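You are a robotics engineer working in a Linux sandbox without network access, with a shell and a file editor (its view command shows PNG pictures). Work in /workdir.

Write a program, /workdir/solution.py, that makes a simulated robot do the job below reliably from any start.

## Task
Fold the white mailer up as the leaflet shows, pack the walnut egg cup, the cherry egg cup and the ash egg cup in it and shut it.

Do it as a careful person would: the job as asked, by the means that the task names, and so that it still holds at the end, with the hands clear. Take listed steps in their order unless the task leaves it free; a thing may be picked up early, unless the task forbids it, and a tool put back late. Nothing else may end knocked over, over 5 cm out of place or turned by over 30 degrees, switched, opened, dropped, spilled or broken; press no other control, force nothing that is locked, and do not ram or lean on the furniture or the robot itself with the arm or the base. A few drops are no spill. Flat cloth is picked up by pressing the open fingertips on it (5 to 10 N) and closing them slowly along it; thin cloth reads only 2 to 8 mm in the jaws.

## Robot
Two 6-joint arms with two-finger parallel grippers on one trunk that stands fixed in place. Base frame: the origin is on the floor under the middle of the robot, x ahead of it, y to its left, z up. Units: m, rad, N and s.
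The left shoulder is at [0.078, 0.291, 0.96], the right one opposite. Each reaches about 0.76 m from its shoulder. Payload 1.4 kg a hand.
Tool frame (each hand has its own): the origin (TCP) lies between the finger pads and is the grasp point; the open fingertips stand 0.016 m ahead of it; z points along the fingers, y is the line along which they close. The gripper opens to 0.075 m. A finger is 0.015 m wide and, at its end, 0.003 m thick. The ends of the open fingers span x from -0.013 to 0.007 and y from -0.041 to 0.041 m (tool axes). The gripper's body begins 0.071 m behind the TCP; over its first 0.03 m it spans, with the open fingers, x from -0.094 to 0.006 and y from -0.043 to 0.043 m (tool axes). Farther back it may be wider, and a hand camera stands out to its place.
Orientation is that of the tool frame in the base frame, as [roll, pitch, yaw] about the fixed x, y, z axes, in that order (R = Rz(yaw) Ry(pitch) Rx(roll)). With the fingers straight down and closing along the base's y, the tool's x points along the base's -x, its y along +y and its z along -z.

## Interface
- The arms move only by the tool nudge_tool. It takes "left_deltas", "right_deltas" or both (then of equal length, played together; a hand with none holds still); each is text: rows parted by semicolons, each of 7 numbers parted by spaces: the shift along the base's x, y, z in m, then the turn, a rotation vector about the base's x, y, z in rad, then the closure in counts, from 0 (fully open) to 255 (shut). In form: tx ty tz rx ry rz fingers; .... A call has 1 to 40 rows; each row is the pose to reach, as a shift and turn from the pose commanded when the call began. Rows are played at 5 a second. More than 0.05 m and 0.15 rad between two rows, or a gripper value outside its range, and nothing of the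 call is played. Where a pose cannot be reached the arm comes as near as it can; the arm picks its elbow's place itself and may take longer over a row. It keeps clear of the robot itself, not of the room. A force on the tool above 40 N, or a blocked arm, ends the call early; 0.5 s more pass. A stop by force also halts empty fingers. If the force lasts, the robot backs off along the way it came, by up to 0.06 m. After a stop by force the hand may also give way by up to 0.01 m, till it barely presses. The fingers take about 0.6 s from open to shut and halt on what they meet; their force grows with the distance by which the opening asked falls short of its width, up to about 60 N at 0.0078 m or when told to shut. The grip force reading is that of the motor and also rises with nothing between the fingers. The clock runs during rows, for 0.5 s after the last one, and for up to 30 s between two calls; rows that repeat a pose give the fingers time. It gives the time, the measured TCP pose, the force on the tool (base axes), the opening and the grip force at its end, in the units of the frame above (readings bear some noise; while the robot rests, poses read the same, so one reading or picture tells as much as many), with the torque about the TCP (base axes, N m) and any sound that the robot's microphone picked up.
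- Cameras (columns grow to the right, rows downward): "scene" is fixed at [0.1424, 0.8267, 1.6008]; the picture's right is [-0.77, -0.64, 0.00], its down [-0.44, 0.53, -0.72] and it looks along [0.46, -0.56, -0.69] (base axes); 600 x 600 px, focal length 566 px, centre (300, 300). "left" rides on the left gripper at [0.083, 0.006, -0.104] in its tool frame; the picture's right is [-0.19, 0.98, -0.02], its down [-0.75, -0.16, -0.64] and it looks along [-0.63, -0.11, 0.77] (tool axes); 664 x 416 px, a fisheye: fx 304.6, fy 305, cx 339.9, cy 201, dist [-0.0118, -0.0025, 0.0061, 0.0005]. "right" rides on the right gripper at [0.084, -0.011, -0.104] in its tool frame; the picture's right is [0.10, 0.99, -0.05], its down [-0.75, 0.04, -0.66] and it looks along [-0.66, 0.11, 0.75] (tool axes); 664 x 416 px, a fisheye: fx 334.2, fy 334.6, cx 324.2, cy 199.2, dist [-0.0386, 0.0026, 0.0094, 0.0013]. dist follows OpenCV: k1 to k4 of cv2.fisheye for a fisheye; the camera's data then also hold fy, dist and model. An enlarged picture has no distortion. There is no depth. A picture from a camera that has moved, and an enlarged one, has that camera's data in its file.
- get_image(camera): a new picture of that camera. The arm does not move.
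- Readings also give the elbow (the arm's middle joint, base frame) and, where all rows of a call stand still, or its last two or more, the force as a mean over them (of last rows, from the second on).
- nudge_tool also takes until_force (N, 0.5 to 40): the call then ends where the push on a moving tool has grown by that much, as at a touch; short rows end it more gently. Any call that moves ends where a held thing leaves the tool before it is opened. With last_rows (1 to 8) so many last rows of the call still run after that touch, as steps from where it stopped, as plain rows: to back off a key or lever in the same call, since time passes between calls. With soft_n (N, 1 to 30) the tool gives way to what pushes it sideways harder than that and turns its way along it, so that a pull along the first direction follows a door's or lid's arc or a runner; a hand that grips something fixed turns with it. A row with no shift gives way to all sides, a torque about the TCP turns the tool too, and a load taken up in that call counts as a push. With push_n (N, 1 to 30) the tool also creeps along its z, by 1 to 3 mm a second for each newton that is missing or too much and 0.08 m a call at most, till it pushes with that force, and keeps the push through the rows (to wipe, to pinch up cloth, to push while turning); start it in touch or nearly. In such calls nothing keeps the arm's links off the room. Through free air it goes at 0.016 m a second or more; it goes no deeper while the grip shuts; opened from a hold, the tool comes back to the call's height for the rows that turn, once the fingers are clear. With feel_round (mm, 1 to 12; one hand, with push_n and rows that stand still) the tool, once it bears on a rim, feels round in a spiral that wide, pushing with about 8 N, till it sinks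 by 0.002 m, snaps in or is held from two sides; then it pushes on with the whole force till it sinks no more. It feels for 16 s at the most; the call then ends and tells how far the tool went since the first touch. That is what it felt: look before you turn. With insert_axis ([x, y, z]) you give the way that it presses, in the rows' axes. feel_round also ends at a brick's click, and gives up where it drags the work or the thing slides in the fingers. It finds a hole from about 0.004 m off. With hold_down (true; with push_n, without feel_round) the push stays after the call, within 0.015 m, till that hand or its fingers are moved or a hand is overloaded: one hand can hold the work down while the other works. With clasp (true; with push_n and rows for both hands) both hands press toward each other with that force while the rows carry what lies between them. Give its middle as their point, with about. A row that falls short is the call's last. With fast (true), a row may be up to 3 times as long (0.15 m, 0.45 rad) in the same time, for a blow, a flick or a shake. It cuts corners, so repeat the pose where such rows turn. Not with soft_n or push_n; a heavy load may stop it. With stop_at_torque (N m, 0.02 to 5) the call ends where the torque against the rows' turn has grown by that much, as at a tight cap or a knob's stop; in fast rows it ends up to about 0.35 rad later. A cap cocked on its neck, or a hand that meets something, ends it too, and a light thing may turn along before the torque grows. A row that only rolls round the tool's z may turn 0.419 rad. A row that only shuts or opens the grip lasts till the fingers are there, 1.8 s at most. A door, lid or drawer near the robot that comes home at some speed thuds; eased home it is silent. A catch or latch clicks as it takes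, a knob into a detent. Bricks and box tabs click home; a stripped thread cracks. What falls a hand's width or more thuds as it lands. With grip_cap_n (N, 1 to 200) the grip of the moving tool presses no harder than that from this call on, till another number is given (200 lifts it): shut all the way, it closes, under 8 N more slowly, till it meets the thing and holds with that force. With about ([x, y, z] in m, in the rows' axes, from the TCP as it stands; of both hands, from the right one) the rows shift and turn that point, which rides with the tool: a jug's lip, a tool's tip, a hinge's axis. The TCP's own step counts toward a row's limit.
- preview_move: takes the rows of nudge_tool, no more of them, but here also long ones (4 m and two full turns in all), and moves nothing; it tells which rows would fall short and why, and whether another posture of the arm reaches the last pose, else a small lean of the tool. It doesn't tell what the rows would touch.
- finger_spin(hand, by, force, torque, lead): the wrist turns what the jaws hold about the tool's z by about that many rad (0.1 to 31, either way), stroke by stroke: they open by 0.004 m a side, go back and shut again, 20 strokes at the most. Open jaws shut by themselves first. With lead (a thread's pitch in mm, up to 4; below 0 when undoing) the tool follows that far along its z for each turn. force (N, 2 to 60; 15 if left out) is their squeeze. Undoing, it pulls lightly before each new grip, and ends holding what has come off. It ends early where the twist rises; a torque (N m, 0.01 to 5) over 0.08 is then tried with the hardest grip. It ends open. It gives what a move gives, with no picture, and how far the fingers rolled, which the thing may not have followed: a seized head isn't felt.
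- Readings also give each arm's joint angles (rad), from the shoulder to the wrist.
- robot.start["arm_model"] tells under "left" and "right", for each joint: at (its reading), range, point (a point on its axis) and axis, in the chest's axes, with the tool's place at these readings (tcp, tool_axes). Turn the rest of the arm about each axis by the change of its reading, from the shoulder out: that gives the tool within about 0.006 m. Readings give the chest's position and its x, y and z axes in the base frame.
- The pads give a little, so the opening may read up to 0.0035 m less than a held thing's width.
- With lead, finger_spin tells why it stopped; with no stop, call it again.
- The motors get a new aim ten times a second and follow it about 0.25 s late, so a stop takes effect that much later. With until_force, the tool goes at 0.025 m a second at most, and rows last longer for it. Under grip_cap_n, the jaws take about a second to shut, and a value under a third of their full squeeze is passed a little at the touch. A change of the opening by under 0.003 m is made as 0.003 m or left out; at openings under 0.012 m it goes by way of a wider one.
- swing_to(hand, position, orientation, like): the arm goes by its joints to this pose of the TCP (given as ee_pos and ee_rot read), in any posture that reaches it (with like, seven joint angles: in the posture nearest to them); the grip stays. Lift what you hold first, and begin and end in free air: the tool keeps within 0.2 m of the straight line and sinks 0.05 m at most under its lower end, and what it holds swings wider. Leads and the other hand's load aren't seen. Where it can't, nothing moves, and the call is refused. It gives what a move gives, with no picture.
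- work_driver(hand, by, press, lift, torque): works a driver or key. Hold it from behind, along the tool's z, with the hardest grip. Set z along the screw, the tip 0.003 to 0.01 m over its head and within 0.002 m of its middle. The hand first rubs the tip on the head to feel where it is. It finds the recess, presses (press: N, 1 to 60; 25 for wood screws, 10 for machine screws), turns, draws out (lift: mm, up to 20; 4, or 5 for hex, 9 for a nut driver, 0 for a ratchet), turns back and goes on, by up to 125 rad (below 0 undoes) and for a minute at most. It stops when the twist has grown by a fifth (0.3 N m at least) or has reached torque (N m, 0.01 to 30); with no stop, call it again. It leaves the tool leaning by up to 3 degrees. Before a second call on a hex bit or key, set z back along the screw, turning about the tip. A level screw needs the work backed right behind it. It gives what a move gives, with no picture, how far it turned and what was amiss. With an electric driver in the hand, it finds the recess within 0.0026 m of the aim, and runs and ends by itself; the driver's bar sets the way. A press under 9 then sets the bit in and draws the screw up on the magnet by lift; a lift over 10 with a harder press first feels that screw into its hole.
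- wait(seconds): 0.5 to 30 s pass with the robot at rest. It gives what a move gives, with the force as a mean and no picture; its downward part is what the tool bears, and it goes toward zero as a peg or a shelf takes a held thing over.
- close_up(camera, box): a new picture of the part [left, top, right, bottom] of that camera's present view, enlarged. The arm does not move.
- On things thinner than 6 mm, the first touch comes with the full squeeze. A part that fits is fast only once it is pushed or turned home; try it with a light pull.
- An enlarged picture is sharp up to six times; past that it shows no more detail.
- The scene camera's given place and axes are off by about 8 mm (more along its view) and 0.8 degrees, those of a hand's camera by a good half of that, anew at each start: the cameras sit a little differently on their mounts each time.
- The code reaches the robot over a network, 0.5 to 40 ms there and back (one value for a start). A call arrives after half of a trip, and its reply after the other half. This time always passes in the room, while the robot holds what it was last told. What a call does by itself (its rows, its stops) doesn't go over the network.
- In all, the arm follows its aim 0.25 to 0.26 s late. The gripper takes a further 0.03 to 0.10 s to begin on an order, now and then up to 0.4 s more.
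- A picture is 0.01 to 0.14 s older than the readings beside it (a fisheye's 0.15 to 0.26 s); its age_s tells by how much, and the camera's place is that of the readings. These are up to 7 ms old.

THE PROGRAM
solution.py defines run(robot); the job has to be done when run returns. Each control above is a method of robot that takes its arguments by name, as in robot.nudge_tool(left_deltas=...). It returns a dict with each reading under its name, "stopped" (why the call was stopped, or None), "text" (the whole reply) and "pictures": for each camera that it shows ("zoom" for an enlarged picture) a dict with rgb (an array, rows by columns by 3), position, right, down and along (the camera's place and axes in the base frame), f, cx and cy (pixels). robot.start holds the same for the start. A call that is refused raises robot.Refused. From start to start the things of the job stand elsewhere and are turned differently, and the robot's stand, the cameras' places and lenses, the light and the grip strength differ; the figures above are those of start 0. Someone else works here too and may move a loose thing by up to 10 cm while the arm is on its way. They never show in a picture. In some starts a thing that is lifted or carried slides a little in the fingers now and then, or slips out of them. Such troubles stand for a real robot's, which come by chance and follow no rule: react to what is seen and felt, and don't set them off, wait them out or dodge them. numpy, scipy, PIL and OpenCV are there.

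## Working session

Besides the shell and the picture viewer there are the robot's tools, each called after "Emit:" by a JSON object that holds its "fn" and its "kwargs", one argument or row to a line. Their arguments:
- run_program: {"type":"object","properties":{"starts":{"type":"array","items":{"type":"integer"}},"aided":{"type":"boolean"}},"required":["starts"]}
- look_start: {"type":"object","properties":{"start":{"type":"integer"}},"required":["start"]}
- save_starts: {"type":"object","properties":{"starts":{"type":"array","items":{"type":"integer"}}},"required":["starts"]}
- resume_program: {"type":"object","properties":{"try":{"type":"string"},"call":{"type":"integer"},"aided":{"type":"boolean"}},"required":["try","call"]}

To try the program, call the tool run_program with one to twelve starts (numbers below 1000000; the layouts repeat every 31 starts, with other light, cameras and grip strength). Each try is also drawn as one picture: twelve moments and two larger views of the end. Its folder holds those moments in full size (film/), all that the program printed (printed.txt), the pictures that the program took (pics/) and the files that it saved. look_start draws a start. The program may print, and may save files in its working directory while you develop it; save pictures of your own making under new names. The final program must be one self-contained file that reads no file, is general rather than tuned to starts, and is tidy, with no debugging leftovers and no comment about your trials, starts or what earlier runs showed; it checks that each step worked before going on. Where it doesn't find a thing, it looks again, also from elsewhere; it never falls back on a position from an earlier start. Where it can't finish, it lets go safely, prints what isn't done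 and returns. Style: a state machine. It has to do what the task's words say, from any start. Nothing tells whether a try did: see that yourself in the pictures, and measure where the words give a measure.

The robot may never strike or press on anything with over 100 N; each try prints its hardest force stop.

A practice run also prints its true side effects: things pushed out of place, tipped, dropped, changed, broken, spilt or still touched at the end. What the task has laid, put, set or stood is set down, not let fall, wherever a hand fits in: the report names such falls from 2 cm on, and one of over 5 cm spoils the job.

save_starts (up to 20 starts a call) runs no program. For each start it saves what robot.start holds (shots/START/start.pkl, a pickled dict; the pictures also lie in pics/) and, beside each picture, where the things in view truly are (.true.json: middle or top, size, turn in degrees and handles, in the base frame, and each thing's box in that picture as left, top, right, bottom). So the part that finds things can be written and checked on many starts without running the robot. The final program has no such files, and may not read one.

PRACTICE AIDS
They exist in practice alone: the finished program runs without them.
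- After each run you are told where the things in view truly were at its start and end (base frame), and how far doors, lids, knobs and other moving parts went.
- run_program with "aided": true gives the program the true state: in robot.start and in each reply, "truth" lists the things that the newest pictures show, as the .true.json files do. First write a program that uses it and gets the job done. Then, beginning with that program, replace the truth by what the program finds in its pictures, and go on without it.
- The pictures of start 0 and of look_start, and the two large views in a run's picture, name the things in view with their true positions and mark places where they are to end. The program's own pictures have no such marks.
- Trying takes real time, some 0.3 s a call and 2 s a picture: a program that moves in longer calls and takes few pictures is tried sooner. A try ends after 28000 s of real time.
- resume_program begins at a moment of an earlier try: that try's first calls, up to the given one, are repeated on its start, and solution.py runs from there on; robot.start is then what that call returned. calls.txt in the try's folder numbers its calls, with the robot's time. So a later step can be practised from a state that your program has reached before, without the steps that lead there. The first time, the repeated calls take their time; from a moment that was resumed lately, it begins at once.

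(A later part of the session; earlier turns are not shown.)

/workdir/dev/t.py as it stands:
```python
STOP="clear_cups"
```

```bash
cd /workdir && cat src/50_rig.py
```

```text
# ---------------------------------------------------------------- the robot

class Trouble(Exception):
    """A step did not work out."""


Way = namedtuple("Way", "pose gap force pace", defaults=(0.0, (0, 0, 0), 8.0))
TOUCHED = (3, 1.5), (12, 6), (45, 12)


class Belief:
    """A Kalman filter over the arms' errors, the scene camera's error and the mailer's place (x, y, z, yaw)."""
    PARTS = {"left": slice(0, 54), "right": slice(54, 108), "scene": slice(108, 114), "mailer": slice(114, 118)}
    PASSING = np.array([0.004, 0.002, 0.002, 0.004, 0.004, 0.004])

    def __init__(self):
        def twists(shift, angle):
            return [shift] * 3 + [angle] * 3
        arm = [0.044] * 6 + list(self.PASSING) + twists(5.5, 0.011) + twists(1.1, 0.005) * 5 + twists(1.5, 0.006)
        self.mean = np.zeros(118)
        self.cover = np.diag(np.square(arm * 2 + twists(18, 0.014) + [60, 60, 60, 0.06]))

    def __getitem__(self, part):
        return self.mean[self.PARTS[part]]

    def frame(self):
        return pose(self["mailer"][:3], rotvec(Z * self["mailer"][3]))

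    def put(self, frame):
        self["mailer"][:] = [*frame[:3, 3], np.arctan2(frame[1, 0], frame[0, 0])]

    def loosen(self, shift, degrees):
        part = self.PARTS["mailer"]
        self.cover[part, part] += np.diag([shift, shift, 0, np.radians(degrees)]) ** 2

    def travelled(self, side, distance):
        """An arm's passing errors are forgotten as its joints move."""
        index = self.PARTS[side].start + np.arange(6, 12)
        kept = np.exp(-distance / 0.3)
        self.mean[index] *= kept
        self.cover[index] *= kept
        self.cover[:, index] *= kept
        self.cover[index, index] += (1 - kept ** 2) * self.PASSING ** 2

    def expect(self, camera, sensitivity, pivot, held=False):
        """How the state moves a camera against the mailer, and the spread of that motion."""
        model = np.zeros((6, len(self.mean)))
        model[:, self.PARTS[camera]] = sensitivity
        model[:, self.PARTS["mailer"]] = -lever(np.eye(3), self["mailer"][:3], pivot)[:, [0, 1, 2, 5]]
        rocking = lever(np.eye(3), self["mailer"][:3], pivot) * [0.5, 0.5, 0.5, 0.004, 0.004, 0.002]
        rocking[:, 2:5] *= 4 if held else 1
        return model, model @ self.cover @ model.T + rocking @ rocking.T

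    def update(self, model, spread, step, cover):
        gain = self.cover @ model.T @ np.linalg.inv(spread)
        self.mean += gain @ step
        self.cover -= gain @ (spread - cover) @ gain.T
        self.cover = (self.cover + self.cover.T) / 2


class Arm:
    """One arm's readings, its last command and its calibrated kinematics."""
    STIFFNESS = np.array([80, 80, 80, 10, 10, 10]) * 1000.0
    FRICTION = np.array([0.0025, 0.0055, 0.004, 0.0035, 0.004, 0.004])

    def __init__(self, start, side):
        self.side = side
        self.nominal = self.chain = Chain(start, side)
        self.take(start)
        self.mount = invert(self.read) @ View(start["pictures"][side]).given
        self.sent, self.aim, self.seen_at = self.read, self.q, self.q
        self.sag, self.drag, self.push = np.zeros(6), np.zeros(6), np.zeros(3)
        self.gap, self.lost, self.laden = OPEN, False, False

    def take(self, reply):
        turned = Rotation.from_euler("xyz", reply[self.side + "_ee_rot"]).as_matrix()
        self.read = pose(np.array(reply[self.side + "_ee_pos"]) * 1000, turned)
        self.joints = list(reply[self.side + "_joint angles"])
        self.q = np.array(self.joints)[Chain.JOINTS]
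        self.opening = reply[self.side + "_opening"] * 1000
        self.force = np.array(reply[self.side + "_contact_force"])

    def lose_track(self, pushing):
        """A call was cut short: the command is guessed from where the arm stands."""
        self.aim, self.push, self.lost = self.q, self.push * pushing, True
        self.sent = self.nominal.forward(self.q + self.give(self.q, self.push))[0]

    def tool(self):
        return self.chain.forward(self.q)[0]

    def aimed(self):
        return self.chain.forward(self.aim)[0]

    def astray(self):
        return np.linalg.norm(apply(self.tool(), TIP) - apply(self.aimed(), TIP))

    def balls(self, q=None, gap=None):
        """Balls that cover the arm and a cup in its jaws."""
        q, gap = (self.q, self.opening) if q is None else (q, gap)
        balls = self.chain.balls(q, gap)
        return np.vstack([balls, CUP_BALLS + [*apply(self.chain.forward(q)[0], PAD) - CUP_GRIP * Z, 0]]) if self.laden else balls

    def give(self, q, push):
        """How far the soft joints yield while the fingertips push with a force."""
        tool, jacobian, _ = self.chain.forward(q)
        return jacobian.T @ np.r_[push, np.cross(tool[:3, :3] @ TIP, push)] / self.STIFFNESS

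    def rows(self, ways, each=0):
        """Joint angles, gap and fingertip force, five times a second, on straight lines through the ways."""
        rows, q, last, gap, push = [], self.aim, self.aimed(), self.gap, self.push
        for way in ways:
            step, more = difference(way.pose, last), np.array(way.force) - push
            size = np.linalg.norm(step[:3]) + 3 * np.linalg.norm(more)
            count = each or int(np.ceil(max(size / way.pace, np.linalg.norm(step[3:]) / min(0.1, way.pace / 70), 1)))
            for k in range(1, count + 1):
                q, miss = self.chain.inverse(moved(last, step * k / count), q)
                if miss > 6:
                    raise Trouble(f"the {self.side} arm can't reach")
                rows.append((q, way.gap, push + more * k / count))
            rows += rows[-1:] * (4 if gap and not way.gap else 0)
            last, gap, push = way.pose, way.gap, np.array(way.force, float)
        return rows

    def order(self, rows):
        """The rows as text, allowing for the joints' give, friction and sag."""
        lines, origin, last = [], self.sent, self.sent
        for q, self.gap, self.push in rows:
            load = self.give(q, self.push)
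            self.drag = np.clip(self.drag + (q - self.aim) / 2, -self.FRICTION, self.FRICTION)
            self.aim = q
            step = difference(self.nominal.forward(np.clip(q + load + self.drag + self.sag, *self.chain.limits.T))[0], last)
            last = moved(last, step / max(1, np.linalg.norm(step[:3]) / 49, np.linalg.norm(step[3:]) / 0.145))
            step = difference(last, origin) * [0.001, 0.001, 0.001, 1, 1, 1]
            lines.append(" ".join(f"{v:.5f}" for v in step) + f" {int(round(255 * (1 - self.gap / OPEN)))}")
        self.sent = last
        return ";".join(lines)


class Rig:
    """Moves the arms, takes pictures and keeps track of the mailer."""

    def __init__(self, robot):
        self.robot = robot
        self.arms = {side: Arm(robot.start, side) for side in SIDES}
        self.belief = Belief()
        self.mailer = None
        self.doubt, self.rivals = dict.fromkeys(NAMES[1:], 0.3), []
        self.bench, self.cups, self.packed, self.album = None, [], [], []
        self.heard = ""
        self.first_pictures = robot.start["pictures"]
        self.random = np.random.default_rng(1)
        self.holding, self.seated = {}, set()
        self.caution = 45.0

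    def play(self, rows, **options):
        """Plays rows for one or both arms; tells whether they all ran. Card that slides out of the jaws doesn't end them."""
        count, first = max(map(len, rows.values())), 0
        while first < count:
            orders = {side + "_deltas": self.arms[side].order((part + part[-1:] * count)[first:min(first + 40, count)])
                      for side, part in rows.items()}
            reply = self.note(self.robot.nudge_tool(**orders, **options))
            for side in rows:
                if reply["stopped"] or side + " hand out of reach" in reply["text"]:
                    self.arms[side].lose_track(pushing=not reply["stopped"])
            slid = re.search(r"row (\d+).*held thing left", reply["text"])
            if slid and not any(arm.laden for arm in self.arms.values()):
                first += int(slid[1])
            elif reply["stopped"] or "hand out of reach" in reply["text"]:
                return False
            else:
                first += 40
        return True

    def note(self, reply):
        self.heard += reply["text"]
        for arm in self.arms.values():
            arm.take(reply)
        return reply

    def wait(self, seconds):
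        self.note(self.robot.wait(seconds=seconds))

    def regain_track(self, side):
        """In free air: commands an absolute pose, so that the arm's command is known again."""
        arm = self.arms[side]
        try:
            self.note(self.robot.swing_to(hand=side, position=list(arm.sent[:3, 3] / 1000), like=arm.joints,
                                          orientation=list(Rotation.from_matrix(arm.sent[:3, :3]).as_euler("xyz"))))
            arm.lost = False
        except self.robot.Refused:
            pass

    def move(self, side, *ways, **options):
        return self.play({side: self.arms[side].rows(ways)}, **options)

    def settle(self, side, within=2.2):
        """In free air: learns the arm's sag until it rests where it is aimed."""
        arm = self.arms[side]
        for _ in range(2):
            if arm.astray() < within:
                break
            arm.sag = np.clip(arm.sag + 0.8 * (arm.aim - arm.q), -0.04, 0.04)
            self.play({side: [(arm.aim, arm.gap, arm.push)]})

    def view(self, camera, picture=None):
        """A new picture, with the camera put where it is believed to be."""
        view = View(picture or self.robot.get_image(camera=camera)["pictures"][camera])
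        if camera == "scene":
            where = moved(view.given, self.belief["scene"])
        else:
            arm = self.arms[camera]
            self.belief.travelled(camera, np.linalg.norm(arm.q - arm.seen_at))
            arm.seen_at = arm.q
            self.recalibrate()
            where = arm.tool() @ arm.mount
        view.put(where, np.vstack([self.cup_balls()] + [arm.balls() + [0, 0, 0, 0.6 * self.caution * (side != camera)]
                                                        for side, arm in self.arms.items()]))
        return view

    def recalibrate(self):
        for side, arm in self.arms.items():
            arm.chain = arm.nominal.adjusted(self.belief[side].reshape(9, 6))

    def fit(self, camera, view, slides=((0, 0), (12, 6), (45, 12))):
        """Finds the mailer in a view and learns from it; gives the fit, or None. It may have slid as slides say."""
        if camera == "scene":
            pivot, sensitivity = view.camera[:3, 3], np.eye(6)
        else:
            arm = self.arms[camera]
            pivot, sensitivity = arm.tool()[:3, 3], arm.chain.sensitivity(arm.q)
        tries = []
        self.expect(self.locked(), LOCKED)
        for slide, rival in itertools.product(slides, [{}] + self.rivals):
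            belief = copy.deepcopy(self.belief)
            belief.loosen(*slide)
            model, spread = belief.expect(camera, sensitivity, pivot, bool(self.holding))
            fit = Fit(copy.copy(view), self.mailer.folded(rival), pivot, spread, self.doubt)
            if fit.solve():
                belief.update(model, spread, fit.step, fit.cover[:6, :6])
                tries.append((fit.evidence - 1.5 * slide[1], fit, belief, slide))
            if rival == ([{}] + self.rivals)[-1] and any(entry[1].found.mean() > 0.84 for entry in tries):
                break
        if not tries:
            return None
        _, fit, self.belief, slide = max(tries, key=lambda entry: entry[0])
        self.recalibrate()
        view.camera = self.belief.frame() @ invert(fit.mailer.frame) @ fit.view.camera
        self.mailer = Mailer(self.belief.frame(), fit.mailer.angles)
        if self.caution:
            self.album = self.album * (slide[0] < 20) + [(view, invert(self.mailer.frame) @ view.camera)]
        else:
            self.bench.height = self.mailer.frame[2, 3]
        self.doubt = dict(zip(NAMES[1:], np.maximum(np.degrees(np.sqrt(np.diag(fit.cover)[6:])), 0.3)))
        return fit

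    def look(self, camera):
        return self.fit(camera, self.view(camera))

    def locked(self):
        """The creases that finished side walls hold fast."""
        angles = {"front": 90.0, "back": 90.0} if len(self.seated) == 2 else {}
        for side in self.seated:
            angles |= side_wall(side) | {side + " front ear": 90.0, side + " back ear": 90.0}
        return angles

    def loose(self, name):
        return not (self.mailer.lies(name) or name in self.locked() or self.mailer.angles["lid"] > 80)

    def locate(self, camera):
        """Looks where the mailer is now that it has been touched."""
        self.doubt = {name: np.hypot(doubt, 1.5 if self.loose(name) else 0.2) for name, doubt in self.doubt.items()}
        view = self.view(camera, self.enlarged() if camera == "scene" else None)
        return self.fit(camera, view, TOUCHED)

    def enlarged(self):
        """The part of the scene camera's picture that should show the mailer."""
        view, middle = View(self.first_pictures["scene"]), apply(self.mailer.frame, [0, 50, 30])
        view.camera = moved(view.given, self.belief["scene"])
        half = view.focal[0] * 290 / np.linalg.norm(middle - view.camera[:3, 3])
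        centre = np.clip(view.project(middle), half, len(view.rgb) - half)
        return self.robot.close_up(camera="scene", box=[int(v) for v in (*(centre - half), *(centre + half))])["pictures"]["zoom"]

    def expect(self, angles, doubt):
        self.mailer = self.mailer.folded(angles)
        self.doubt.update(dict.fromkeys(angles, doubt))

    def intend(self, angles, doubt):
        """Notes how the next motion should leave some creases; that it leaves them alone is a rival guess."""
        self.rivals = [{name: self.mailer.angles[name] for name in angles} | rival for rival in self.rivals or [{}]]
        self.expect(angles, doubt)

    def rests_at(self, frame, shift, degrees):
        """The mailer has been moved along the table to about this frame."""
        self.belief.put(pose([*frame[:2, 3], self.mailer.frame[2, 3]], frame[:3, :3]))
        self.belief.loosen(shift, degrees)
        self.mailer = Mailer(self.belief.frame(), self.mailer.angles)

    def elbow_room(self, balls):
        """How far an arm stays from the robot's platform."""
        return (np.linalg.norm(np.maximum(balls[:, [0, 2]] - PLATFORM, 0), axis=1) - balls[:, 3]).min()

    def room(self, balls):
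        """How far an arm stays from the table, the robot's platform and the things around."""
        body = balls[balls[:, 3] > 9]
        gap = (body[:, 2] - body[:, 3]).min() - self.mailer.frame[2, 3]
        return min(gap, self.elbow_room(balls), self.bench.gap(balls) - self.caution, ball_gap(balls, self.cup_balls()))

    def cup_balls(self):
        """Balls round the cups; none once all are safe in the mailer."""
        feet = self.cups + [apply(self.mailer.frame, foot) for foot in self.packed if len(self.packed) < 3]
        return np.reshape([CUP_BALLS + [*foot, 0] for foot in feet], (-1, 4))

    def route(self, side, goal, gap):
        """Rows through free air to the joint angles goal."""
        arm = self.arms[side]
        other = self.arms[OTHER[side]].balls()

        def clearance(q):
            balls = arm.balls(q, max(gap, arm.gap, arm.opening))
            return min(self.room(balls), (balls[:, 2] - balls[:, 3]).min() - self.mailer.frame[2, 3] - 5,
                       ball_gap(balls, other) - 8, self.mailer.gap(balls))

        def line(a, b):
            count = int(np.ceil(max(np.abs(b - a) @ [17, 15, 13, 9, 7, 5] / 1.4, np.abs(b - a).max() / 0.1, 1)))
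            return [a + (b - a) * (k + 1) / count for k in range(count)]

        @functools.cache
        def lifted(end, height, outward):
            q = (arm.aim, goal)[end]
            tool = arm.chain.forward(q)[0]
            back = np.interp(tool[0, 3], [250, 550], [0, 0.6]) * max(height, outward)
            return arm.chain.inverse(shifted(tool, [-back, -SIGN[side] * outward, height]), q, 0.05)[0]

        def free(path, least):
            """Whether a path keeps clear by least; near its ends it need not be much clearer than they are."""
            stops = [arm.aim, *path]
            steps = [*range(3, len(path), 4), *np.arange(0.5, len(path), 0.5)]
            return all(clearance((stops[int(k)] + stops[int(k + 0.5)]) / 2)
                       > min(least, first + 2 * (k - 1), last + 2 * (len(path) - k - 1)) for k in steps)

        first, last = clearance(arm.aim) - 2, clearance(goal) - 2
        if arm.laden:
            with contextlib.suppress(Trouble):
                rows = arm.rows([Way(arm.chain.forward(goal)[0], gap, pace=22)])
                if free([row[0] for row in rows], min(22, first, last)):
                    return rows
        detours = sorted(itertools.product((0, 50, 110, 180), (0, 80, 180), repeat=2), key=sum)
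        for least, (a, b, c, d) in itertools.product((22, 9, min(first - 3, last - 3, 2)), detours):
            stops = [arm.aim, lifted(0, a, b), lifted(1, c, d), goal]
            path = [q for p, n in zip(stops, stops[1:]) if n is goal or np.abs(n - p).max() > 1e-3 for q in line(p, n)]
            if free(path, least):
                return [(q, max(gap, arm.gap * (k < len(path) - 4)), np.zeros(3)) for k, q in enumerate(path)]
        raise Trouble(f"no free way for the {side} arm")

    def travel(self, side, goal, gap):
        """Jaws that are to close do so at once if nothing is between them, else on arriving."""
        arm = self.arms[side]
        jaws = np.vstack([arm.balls(arm.q, width) for width in np.linspace(gap, arm.gap, 5)])
        if gap < arm.gap - 10 and min(self.mailer.gap(jaws), self.room(jaws)) > 10:
            self.play({side: [(arm.aim, gap, arm.push)]})
        for _ in range(2):
            if self.play({side: self.route(side, goal, gap)}):
                if arm.lost or arm.astray() > 9:
                    self.regain_track(side)
                return
        raise Trouble(f"the {side} arm was stopped on its way")

    def posture(self, side, tool, margin=0.06):
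        """Joint angles for a tool pose, well inside the arm's range, or None."""
        arm = self.arms[side]
        near = arm.nominal.guess(tool)
        if np.abs(near - np.clip(near, *arm.chain.limits.T)).max() > 0.2:
            return None
        q, miss = arm.chain.inverse(tool, near, margin)
        return q if miss < 0.5 and q[2] > 0.62 else None
```

```bash
cd /workdir && cat tmp/ed.py; ls runs/086_start23 | head -20; grep -n -i -E "stop|force" runs/086_start23/calls.txt | head; cat runs/086_start23/printed.txt | head -20; cat dry.sh; cat dev/dbg.py | head -120
```

```text
def sub(f, a, b):
    import glob
    f = glob.glob(f'/workdir/src/{f}*')[0] if isinstance(f, int) else f
    s = open(f).read(); assert s.count(a) == 1, (f, a, s.count(a)); open(f, 'w').write(s.replace(a, b, 1))
def cut(f, a, b, new):
    import glob
    f = glob.glob(f'/workdir/src/{f}*')[0] if isinstance(f, int) else f
    s = open(f).read(); i = s.index(a); j = s.index(b, i + 1) if b else len(s); open(f, 'w').write(s[:i] + new + s[j:])
calls.txt
film
film.png
pics
printed.txt
solution.py
fold_front: the right hand was stopped
The mailer is folded, packed and shut.
#!/bin/bash
# ./dry.sh START [lines]
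cd /workdir; OMP_NUM_THREADS=1 python3 dev/dry.py $1 1 >/dev/null; grep -v " look \|   cups\|^--" /tmp/dry$1/out.txt | cut -c1-150 | tail -${2:-40}
# ---- development harness
import pickle, time, os, builtins, traceback
np.set_printoptions(precision=1, suppress=True, linewidth=200)
_out = open("out.txt", "w")
def say(*a): builtins.print(*a, file=_out, flush=True)
LONG = {"front": "front wall", "back": "back wall", "lid": "lid", "tuck": "tuck flap"}
for _s in SIDES: LONG.update({_s + " front ear": _s + " front ear", _s + " back ear": _s + " back ear", _s + " outer": _s + " outer wall", _s + " top": _s + " wall top", _s + " inner": _s + " inner wall", _s + " wing": _s + " lid wing"})
def short(n): return n if " " not in n else "".join(w[0] for w in n.split())
class Spy:
    def __init__(self, robot):
        self.r, self.start, self.Refused, self.n, self.last, self.truth, self.age = robot, robot.start, robot.Refused, 0, robot.start, {}, {}
        self.moved = 0
    def note(self, r):
        for t in r.get("truth") or []:
            n = t["name"].replace("white mailer ", ""); self.truth[n] = t; self.age[n] = self.n
    def __getattr__(self, name):
        def call(**kw):
            r = getattr(self.r, name)(**kw); self.n += 1; self.last = r; self.note(r); self.moved = self.moved if name in ("get_image", "close_up") else self.n
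            odd = [l[-170:] for l in r["text"].split("\n") if any(w in l for w in ("reach", "sound", "heard", "click", "thud", "stopped", "blocked"))]
            if odd: say("   !!", self.n, *odd)
            return r
        return call
def tell(g, tag="", side=None):
    r = g.robot; m = r.truth.get("white mailer"); f = g.mailer.frame; s = ""
    if side:
        a = g.arms[side]; s = f"{side[0]} tip={apply(invert(f) @ a.tool(), TIP)} aim={apply(invert(f) @ a.aimed(), TIP)} F={(f[:3,:3].T @ a.force).round(0)} o={a.opening:.0f} "
    if m: s += f"box={(np.array(m['centre']) * 1000).round().astype(int)},{m['yaw']:.0f},{m['tilt']} "
    if not side: s += f"est={f[:3,3]},{g.mailer.yaw():.1f} "
    for n in NAMES[1:]:
        t = r.truth.get(LONG[n]); fresh = t is not None and r.age[LONG[n]] >= r.moved; e = g.mailer.angles[n]
        key = (round(t['now']) if fresh else None, None if side else round(e))
        old = g.__dict__.setdefault("told", {}).get(n, (0, 0))
        if any(k is not None and abs(k - o) > 1 for k, o in zip(key, old)) or (fresh and not side and abs(t['now'] - e) > 3):
            s += f" {short(n)}=" + (f"{t['now']:.0f}" if fresh else "?") + ("" if side else f"/{e:.0f}" + (f"~{g.doubt[n]:.0f}" if g.doubt[n] > 2 else ""))
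            g.told[n] = tuple(o if k is None else k for k, o in zip(key, old))
    say(f"[{r.n}] {tag} {s}")
def overlay(view, mailer, name):
    im = cv2.resize(view.rgb[:, :, ::-1].astype(np.uint8), None, fx=1, fy=1)
    o = Outline(view, mailer)
    for p, w in zip(o.pixel, o.found()):
        cv2.circle(im, tuple(np.round(p * 8).astype(int)), 6, (0, 200, 0) if w > .4 else (0, 0, 255), -1, cv2.LINE_AA, 3)
    cv2.imwrite(name + ".jpg", im, [cv2.IMWRITE_JPEG_QUALITY, 92])
_fit = Rig.fit
def _spy_fit(self, camera, view, *a):
    name = f"v{self.robot.n:03d}{camera[0]}"
    pickle.dump(dict(camera=camera, view={k: (v.astype(np.uint8) if k == "rgb" else v) for k, v in view.__dict__.items() if k not in ("pale", "soft")}, state=freeze(self), truth=self.robot.truth, age={k: self.robot.n - v for k, v in self.robot.age.items()}), open(name + ".pkl", "wb"))
    if CHEAT: cheat(self)
    t0 = time.time(); fit = _fit(self, camera, view, *a)
    overlay(view, self.mailer, name)
    tell(self, f"look {camera[0]} " + (f"{fit.found.mean():.2f}x{len(fit.found)}" if fit else "FAILED") + f" {time.time()-t0:.1f}s")
    return fit
Rig.fit = _spy_fit
def freeze(g):
    d = {k: v for k, v in g.__dict__.items() if k not in ("robot", "arms", "belief", "mailer", "heard", "bench", "album")}
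    d["bench"] = g.bench and {k: v for k, v in g.bench.__dict__.items() if k != "free"}
    d["first_pictures"] = {c: {**p, "rgb": np.shape(p["rgb"])} for c, p in g.first_pictures.items()}
    return dict(rest=d, mean=g.belief.mean, cover=g.belief.cover, angles=g.mailer.angles,
                arms={s: {k: v for k, v in a.__dict__.items() if k not in ("chain", "nominal")} for s, a in g.arms.items()},
                chains={s: a.nominal.__dict__ for s, a in g.arms.items()})
def thaw(cls, robot, d):
    g = cls.__new__(cls); g.last_cup = None; g.cups = []; g.packed = []; g.rivals = []; g.__dict__.update(d["rest"]); g.robot, g.heard, g.belief, g.arms = robot, "", Belief(), {}
    g.belief.mean, g.belief.cover = d["mean"].copy(), d["cover"].copy(); g.mailer = Mailer(g.belief.frame(), d["angles"])
    for s in SIDES:
        a = g.arms[s] = Arm.__new__(Arm); a.lost = a.laden = False; a.__dict__.update(d["arms"][s]); a.nominal = Chain.__new__(Chain); a.nominal.__dict__.update(d["chains"][s])
    b = g.bench = Bench.__new__(Bench); g.album = []
    b.__dict__.update(d["rest"].get("bench") or dict(height=746., point=np.array([275., 0, 746]), inward=unit([1, -.08, 0]), taken=(CELLS[..., 0] > 590) & (np.abs(CELLS[..., 1] - 70) > 165)))
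    b.free = ndimage.distance_transform_edt(~b.taken) * CELL
    g.recalibrate()
    g.first_pictures = {c: {**p, "rgb": np.zeros(p["rgb"], np.uint8)} for c, p in g.first_pictures.items()}
    return g
def mark(g, tag):
    pickle.dump(freeze(g), open(f"state_{g.robot.n}.pkl", "wb")); say(f"=== MARK {tag} call {g.robot.n}")
def zoom(g, radius=190, height=50):
    v = View(g.first_pictures["scene"]); v.camera = moved(v.given, g.belief["scene"]); p = g.mailer.frame[:3, 3] + Z * height
    c = v.project(p); h = v.focal[0] * radius / np.linalg.norm(p - v.camera[:3, 3]); c = np.clip(c, h, 600 - h)
    pic = g.robot.close_up(camera="scene", box=[int(c[0] - h), int(c[1] - h), int(c[0] + h), int(c[1] + h)])["pictures"]["zoom"]
    cv2.imwrite(f"z{g.robot.n:03d}.jpg", np.asarray(pic["rgb"])[:, :, ::-1])
    return pic

_plans = Hands.plans
def _spy_plans(self, side, motion, options, others=None, count=1):
    t0 = time.time(); r = _plans(self, side, motion, options, others, count)
    if VERBOSE: say("     plan", side[0], [(round(p.margin), tuple(o for o in p.option if not isinstance(o, np.ndarray))) for p in r[:2]], f"{time.time()-t0:.1f}s")
    return r
Hands.plans = _spy_plans
VERBOSE = True
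CHEAT = False
def stepwise(g, side, keys, tag="", first=0):
    for i, k in enumerate(keys):
        if i < first: continue
        g.move(side, *([kk.way for kk in keys[:i + 1]] if i == first else [k.way])); tell(g, f"{tag}{i}", side)
def run(robot):
    spy = Spy(robot)
    if RESUME:
        import base64, zlib
        g = thaw(Job, spy, pickle.loads(zlib.decompress(base64.b64decode(RESUME[1])))); spy.n = RESUME[0]
    else:
        g = Job(spy)
    spy.note(robot.start)
    try:
        experiment(g)
    except Exception:
        say('\n'.join(l[:170] for l in traceback.format_exc().split('\n') if '^^' not in l and '~~' not in l)[-900:])
    try: mark(g, "end")
    except Exception as e: say("no mark", e)
def cheat(g):
    r = g.robot
    g.expect({n: r.truth[LONG[n]]["now"] for n in NAMES[1:] if LONG[n] in r.truth and r.age[LONG[n]] >= r.moved}, 1.0)
def peek(g, side, radius=200):
    g.belief.loosen(3, 2); pic = zoom(g, radius); v = g.view(side); cheat(g); g.fit(side, v); cheat(g)
def ang(g, *names):
    """true angles of some creases, by zooming on them until they are listed"""
    out = []
    for n in names:
        r = g.robot
        if r.age.get(LONG[n], -9) < r.moved:
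            v = View(g.first_pictures["scene"]); v.camera = moved(v.given, g.belief["scene"])
            c = v.project(apply(g.mailer.placement(n), [*PANELS[n].outline.mean(0), 0]))
            r.close_up(camera="scene", box=[int(c[0] - 14), int(c[1] - 14), int(c[0] + 14), int(c[1] + 14)])
        for cam in SIDES:
```

```bash
cd /workdir && sed -n '1,3p' runs/086_start23/calls.txt; grep -n -i "stop" runs/086_start23/calls.txt | head -3; ls runs | grep 082; grep -n -B12 -A8 "!!.*stopped" runs/082_start106/out.txt | cut -c1-230 | head -80
```

```text
1 0.0 s get_image
2 10.4 s nudge_tool
3 15.4 s nudge_tool
082_start100
082_start101
082_start105
082_start106
082_start107
082_start93
082_start94
082_start95
082_start96
082_start97
082_start98
082_start99
25-   cups 52 [0.79, 0.25]
26-   cups 59 [0.74]
27-  move_cup -> [[481, -402]] true [ 326 -342  768] [ 308 -401  768] [ 483 -395  768] 19s
28--- clear_cups 59
29-=== MARK fold_front t=0 real=141 call 59
30-  best_place 11 (366,65,-94) 0s
31-  drag_plans 5 (409,21,-72)->(366,65,-94) [((0, 248), 42), ((112, -72), 30)] 1s
32-[62] look l 0.98x120 0.1s box=[410  18 746],-72,0 est=[412.6  23.2 745.6],-71.8 
33-[64] look r 0.97x420 0.1s box=[410  18 746],-72,0 est=[408.5  23.1 746.3],-71.6 
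34-[71] look r 0.98x450 0.1s box=[370  69 746],-96,0 est=[369.8  70.4 746.6],-95.7 
35-[73] look l 0.98x411 0.1s box=[370  69 746],-96,0 est=[369.5  72.2 746.5],-95.5 
36-[76] look r 0.97x274 0.1s box=[370  69 746],-96,0 est=[367.3  74.1 746.5],-95.6 
37:   !! 77 stopped in row 16 (left hand): the force on the tool passed its limit at 40 N (the readings are from after the stop); the commanded pose is now the measured one
38-PRINT fold_front: the right hand was stopped
39-[80] look s 0.96x410 0.6s box=[371  69 746],-96,0 est=[369.3  71.5 746.5],-95.5 
40-[87] look r 0.95x370 0.2s box=[371  69 746],-96,0 est=[367.2  73.  746.4],-95.5 
41-  search_cups [[312, -401], [399, -399], [481, -402]] true [ 326 -342  768] [ 308 -401  768] [ 483 -395  768] edge 273,-4.5 0s
42--- fold_front 87
43-[89] look l 0.98x415 0.1s box=[371  69 746],-96,0 est=[368.3  70.9 746.4],-95.8 
44-[92] look r 0.97x266 0.1s box=[371  69 746],-96,0 est=[367.9  73.1 746.3],-95.6 
45-[97] look r 0.95x404 1.0s box=[371  69 746],-96,0 est=[367.9  71.4 746.1],-95.7  front=51/52
--
76-[191] look r 0.80x553 3.4s box=[381  36 747],-91,0 est=[379.7  40.2 745.9],-90.8  rfe=92/92
77-[193] look r 0.90x460 0.2s box=[381  36 746],-91,0 est=[378.   40.  745.8],-90.4 
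78--- fold_ears 193
79-[195] look r 0.84x243 0.2s box=[381  36 746],-91,0 est=[379.8  38.5 745.7],-90.5  rw=-8/-9
80-[202] look r 0.85x443 1.3s box=[381  36 746],-91,0 est=[379.2  38.4 745.7],-89.9  lw=?/0 rfe=92/94 rbe=97/99
81--- fold_ears 202
82-=== MARK fold_walls t=0 real=803 call 202
83-[207] look l 0.90x363 0.1s box=[381  36 746],-91,0 est=[379.1  39.  745.8],-90.1  front=79/79
84-[213] look l 0.93x439 0.3s box=[381  34 746],-91,0 est=[378.8  38.7 745.8],-90.6  front=92/92 back=65/66 lbe=93/95
85--- fold_walls 213
86-[215] look l 0.90x311 0.1s box=[381  34 746],-91,0 est=[379.5  36.9 745.8],-90.8  lbe=93/93 rfe=?/92 rbe=97/97
87-[219] look r 0.91x335 0.1s box=[385  32 746],-88,0 est=[380.2  34.5 745.7],-87.8  back=90/90 lbe=87/91~3
88:   !! 224 stopped in row 40 (right hand): the held thing left the tool; the commanded pose is now the measured one
89:   !! 226 stopped in row 3 (right hand): the held thing left the tool; the commanded pose is now the measured one
90-[243] look r 0.86x740 1.9s box=[379  47 746],-88,0 est=[376.8  50.  745.9],-87.5  back=84/85 lbe=93/91 rfe=90/91 rbe=90/98 ro=90/89 rt=82/88 ri=97/97 rw=-0/-8
91--- fold_walls 243
92-[245] look r 0.78x465 1.8s box=[379  47 746],-88,0 est=[379.2  50.3 745.4],-87.2  rbe=90/98 rt=82/88 rw=-0/-8~2
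93-   !! 246 heard: click, click
94-[249] look r 0.85x591 0.1s box=[379  46 746],-88,0 est=[378.8  49.6 745.6],-87.5  back=87/88 lid=-20/-21 rbe=90/90 rt=89/88 ri=91/92 rw=-0/-5~2
95--- fold_walls 249
96-[251] look r 0.85x426 0.2s box=[379  46 746],-88,0 est=[377.7  48.8 745.6],-87.2  rw=-0/-5~3
97-[255] look l 0.90x346 0.1s box=[379  47 746],-88,0 est=[375.4  51.1 745.7],-87.3  rw=-0/-1
98:   !! 262 stopped in row 4 (left hand): the held thing left the tool; the commanded pose is now the measured one
99:   !! 264 stopped in row 1 (left hand): the held thing left the tool; the commanded pose is now the measured one
100-   !! 274 heard: click, click
101-[280] look l 0.81x630 0.3s box=[379  35 746],-88,0 est=[375.8  39.  745.6],-87.4  front=91/90 back=89/90 lfe=90/90 lbe=90/90 lo=90/90 lt=87/88 li=93/92
102-[282] look l 0.77x456 1.6s box=[379  35 746],-88,0 est=[374.8  36.9 745.5],-87.0  lw=1/2
103-[284] look l 0.76x551 2.6s box=[379  35 746],-88,0 est=[375.4  37.1 745.4],-87.9 
104--- fold_walls 284
105-=== MARK fold_wings t=0 real=1087 call 284
106-[287] look r 0.84x331 1.1s box=[379  35 746],-88,0 est=[373.6  40.3 745.4],-88.1 
107-[291] look l 0.78x467 1.1s box=[381  36 746],-88,0 est=[377.2  35.5 745.7],-88.1 
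--
166-=== MARK shut t=0 real=1800 call 432
167-[435] look r 0.77x495 1.0s box=[402  -3 746],-62,0 est=[397.1  -1.3 746.3],-61.8 
168-[439] look l 0.85x358 0.1s box=[404  -3 747],-63,0 est=[400.4   0.1 746.6],-62.6  tuck=61/60 lw=95/95
169-   astray 3 o=34
170-   astray 7 o=34
171-   astray 33 o=35
172-PRINT shut: the lid doesn't follow the jaws
173-[452] look l 0.85x649 1.3s box=[401   0 746],-63,0 est=[400.9   2.2 746.7],-62.7  lid=22/23 tuck=78/78 rw=91/92
174-=== MARK fold_tuck t=0 real=1913 call 452
175-[458] look l 0.77x665 1.7s box=[429  21 748],-72,1 est=[419.6  26.4 747.6],-70.9  back=91/90 lid=49/49
176-PRINT fold_tuck: the mailer has moved
177-[459] look s 0.86x388 0.1s box=[429  21 748],-72,1 est=[424.8  19.9 748.1],-71.9 
178:   !! 460 stopped in row 13 (left hand): the held thing left the tool; the commanded pose is now the measured one
179-[465] look r 0.68x596 1.5s box=[431 107 746],-72,0 est=[425.2 111.5 748.2],-71.8  lid=25/48
180-[467] look r 0.77x726 1.6s box=[431 107 746],-72,0 est=[426.2 113.6 748.3],-71.6  lid=25/27 lw=94/91
181-[469] look r 0.81x735 2.0s box=[431 107 746],-72,0 est=[426.9 112.8 748.3],-71.5  lw=94/88
182-  search_cups [] true [390 156 770] [427 128 770] [435  67 770] edge 273,-4.5 0s
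183--- fold_tuck 469
184-[475] look l 0.83x600 0.8s box=[431 107 746],-72,0 est=[429.7 110.4 748.5],-72.0  lid=25/28 lw=94/90 rw=91/90
185-[478] look r 0.81x474 0.2s box=[432 107 746],-72,0 est=[428.3 112.5 748.5],-72.3  lid=24/24 lw=95/90
186-[485] look r 0.81x554 1.5s box=[432 107 746],-72,0 est=[429.7 112.1 748.5],-72.0  back=89/90 lid=?/-30 tuck=?/62 lw=95/90~2
```

```bash
cd /workdir && sed -n '120,200p' dev/dbg.py; cat dev/full.py | head -5; wc dev/full.py dev/t.py; cat dev/dry.py | head -70
```

```text
        for cam in SIDES:
            if r.age.get(LONG[n], -9) < r.moved: r.get_image(camera=cam)
        out.append(f"{short(n)}={r.truth[LONG[n]]['now']:.0f}" if r.age.get(LONG[n], -9) >= r.moved else short(n) + "=?")
    return " ".join(out)
def why(g, side, keys, others=None):
    arm = g.arms[side]; out = []
    for way, m, t in keys:
        q = arm.nominal.guess(way.pose); lim = arm.nominal.limits
        sl = np.minimum(q - lim[:, 0], lim[:, 1] - q); sl[2] = min(sl[2], q[2] - .6); p = g.posture(side, way.pose)
        if p is None: out.append(f"j{sl.argmin()}:{np.degrees(sl.min()):.0f}!"); continue
        b = arm.chain.balls(p, way.gap); body = b[b[:, 3] > 9]
        v = dict(table=(body[:, 2] - body[:, 3]).min() - g.mailer.frame[2, 3], plat=g.elbow_room(b), things=g.bench.gap(b), cups=ball_gap(b, g.cup_balls()), card=m.gap(b, t), arm=ball_gap(b, others) if others is not None else 99)
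        n = min(v, key=v.get); out.append(f"{n} {v[n]:.0f}")
    return ", ".join(out)
def snap(g, side, name): cv2.imwrite(name + ".jpg", np.asarray(g.robot.get_image(camera=side)["pictures"][side]["rgb"])[:, :, ::-1])
def closeup(g, side, point, radius, name):
    v = g.view(side); p = apply(g.mailer.frame, point); c = v.project(p); h = v.focal[0] * radius / np.linalg.norm(p - v.camera[:3, 3])
    pic = g.robot.close_up(camera=side, box=[int(c[0] - 1.6 * h), int(c[1] - h), int(c[0] + 1.6 * h), int(c[1] + h)])["pictures"]["zoom"]
    cv2.imwrite(name + ".jpg", np.asarray(pic["rgb"])[:, :, ::-1], [cv2.IMWRITE_JPEG_QUALITY, 95])

def print(*a):
    say("PRINT", *a); e = __import__("sys").exc_info()[1]
    if e is not None and not isinstance(e, Trouble): say("Error", traceback.format_exc()[-900:])
VERBOSE = False
T0 = time.time()
STOP = None
class Stop(BaseException): pass
def _wrap(name):
    f = getattr(Job, name)
    def step(self):
        if self.__dict__.get("state") != name:
            self.state = name
            if self.mailer: mark(self, f"{name} t={self.robot.last.get('t', 0):.0f} real={time.time() - T0:.0f}")
        elif not self.caution: pickle.dump(freeze(self), open(f"state_{self.robot.n}.pkl", "wb")); say("--", name, self.robot.n)
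        if name == STOP: raise Stop()
        return f(self)
    setattr(Job, name, step)
for _n in Job.STEPS: _wrap(_n)
def fr(f): return None if f is None else f"({f[0,3]:.0f},{f[1,3]:.0f},{Mailer(f).yaw():.0f})"
def _spy(cls, name, show):
    f = getattr(cls, name)
    def call(self, *a, **k):
        t0 = time.time(); r = f(self, *a, **k); s = show(self, r, *a)
        if s: say(f"  {name} {s} {time.time() - t0:.0f}s")
        return r
    setattr(cls, name, call)
_spy(Porter, "best_place", lambda g, r, frames, tasks: r[1] is not g.mailer.frame and f"{r[0]:.0f} {fr(r[1])}")
_spy(Porter, "drag_plans", lambda g, r, frames, sides: r and f"{len(frames)} {fr(frames[0])}->{fr(frames[-1])} {[p.option for p in r.values()]}")
_spy(Porter, "carry", lambda g, r, frames: f"{r} {fr(g.mailer.frame)}")
def true_cups(g): return " ".join(f"{(np.array(t['centre']) * 1000).round().astype(int)}" + (f"tilt{t['tilt']}" if t['tilt'] > 3 else "") for n, t in g.robot.truth.items() if n.endswith("cup") and "centre" in t)
_spy(Porter, "search_cups", lambda g, r: f"{[c[:2].round().astype(int).tolist() for c in g.cups]} true {true_cups(g)} edge {g.bench.point[0]:.0f},{g.bench.inward[1] * 57.3:.1f}")
_spy(Porter, "move_cup", lambda g, r, *a: f"-> {[c[:2].round().astype(int).tolist() for c in g.cups[-1:] + g.packed]} true {true_cups(g)}")
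_fc = find_cups
def find_cups(views, *a):
    r = _fc(views, *a); v = views[0]; im = v.rgb[:, :, ::-1].astype(np.uint8)
    for sc, f in r[:5]:
        c = tuple(np.round(v.project(f + CUP_HEIGHT * Z)).astype(int)); cv2.circle(im, c, 2, (0, 255, 0), -1); cv2.putText(im, f"{sc:.2f}", c, 0, .45, (0, 255, 255))
    cv2.imwrite(f"c{G.robot.n:03d}.jpg", im); say("   cups", G.robot.n, [round(float(x[0]), 2) for x in r[:4]])
    pickle.dump(dict(view={k: (x.astype(np.uint8) if k == "rgb" else x) for k, x in v.__dict__.items() if k not in ("pale", "soft")}, state=freeze(G), truth=G.robot.truth, box=a[1:]), open(f"c{G.robot.n:03d}.pkl", "wb"))
    return r
def experiment(g):
    global G; G = g
    if RESUME: g.tries[g.state] -= 1
    try: g.work(g.__dict__.get("state", "find_mailer"))
    except Stop: pass
def trace(*names, pics=()):
    _play = Rig.play
    def play(self, rows, **k):
        r = _play(self, rows, **k); play.n += 1
        for s in rows: tell(self, f"#{play.n} " + ang(self, *names), s)
        if play.n in pics: zoom(self, 230)
        return r
    play.n = 0; Rig.play = play
def once(name):
    f = getattr(Job, name)
    def g(self, *a, **k): f(self, *a, **k); raise Stop()
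    setattr(Job, name, g)
_follow = Hands.follow
def _spy_follow(g, side, keys, **o):
    _follow(g, side, keys, **o)
    if o.get("grip_cap_n") == 8: say(f"   astray {g.arms[side].astray():.0f} o={g.arms[side].opening:.0f}")
 0  0  0 dev/full.py
 1  1 18 dev/t.py
 1  1 18 total
"""kinematic dry run of solution.py (debug build): python3 dev/dry.py [start|-] [chars]"""
import os, sys, pickle, base64, zlib, json
START = sys.argv[1] if len(sys.argv) > 1 else '-'
os.makedirs('/tmp/dry' + START, exist_ok=True); os.chdir('/tmp/dry' + START)
__name__ = '<run_path>'
exec(compile(open('/workdir/solution.py').read(), '/workdir/solution.py', 'exec'))
class Fake:
    class Refused(Exception): pass
    def __init__(s):
        if RESUME:
            g = thaw(Job, None, pickle.loads(zlib.decompress(base64.b64decode(RESUME[1])))); s.a = g.arms; s.p = g.first_pictures; s.start = s.reply()
        else:
            s.start = pickle.load(open(f'/workdir/shots/{START}/start.pkl', 'rb')); s.a = {n: Arm(s.start, n) for n in SIDES}
            s.p = {c: {**p, "rgb": np.zeros_like(p["rgb"])} for c, p in s.start["pictures"].items()}
    def reply(s):
        r = dict(text="", stopped=None, pictures={**s.p, "zoom": s.p["scene"]})
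        for n, a in s.a.items():
            t = a.nominal.forward(a.q)[0]
            r.update({n + "_ee_pos": t[:3, 3] / 1000, n + "_ee_rot": Rotation.from_matrix(t[:3, :3]).as_euler("xyz"), n + "_joint angles": np.insert(a.q, 2, 0), n + "_opening": max(a.gap, 1) / 1000, n + "_contact_force": np.zeros(3), n + "_grasp_force": 0})
        return r
    def nudge_tool(s, **k):
        for n, a in s.a.items():
            if n + "_deltas" in k: a.q, a.gap = G.arms[n].aim, G.arms[n].gap
        return s.reply()
    def __getattr__(s, n): return lambda **k: s.reply()
_exp = experiment
def experiment(g):
    global G; G = g; _exp(g)
_solve = Fit.solve
def solve(f):
    if f.view.rgb.max() > 0: return _solve(f)
    o = Outline(f.view, f.mailer); f.found, f.panel = np.ones(len(o.index)), o.panel; f.cover = f.cover * 0.02; f.evidence = 50
    return len(o.index) > 25
Fit.solve = solve
find_fingertip = lambda view, p: view.project(p)
_bench = Bench.__init__
Bench.__init__ = lambda b, views, *a: _bench(b, [v for v in views if v.rgb.max() > 0], *a)
ang = zoom = peek = overlay = lambda *a, **k: ""
DRY = True
if os.path.exists('/workdir/dev/dry_more.py'): exec(open('/workdir/dev/dry_more.py').read())
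run(Fake()); builtins.print(open('out.txt').read()[-int(sys.argv[2] if len(sys.argv) > 2 else 1200):]); os.system('rm -f v*.pkl')
```

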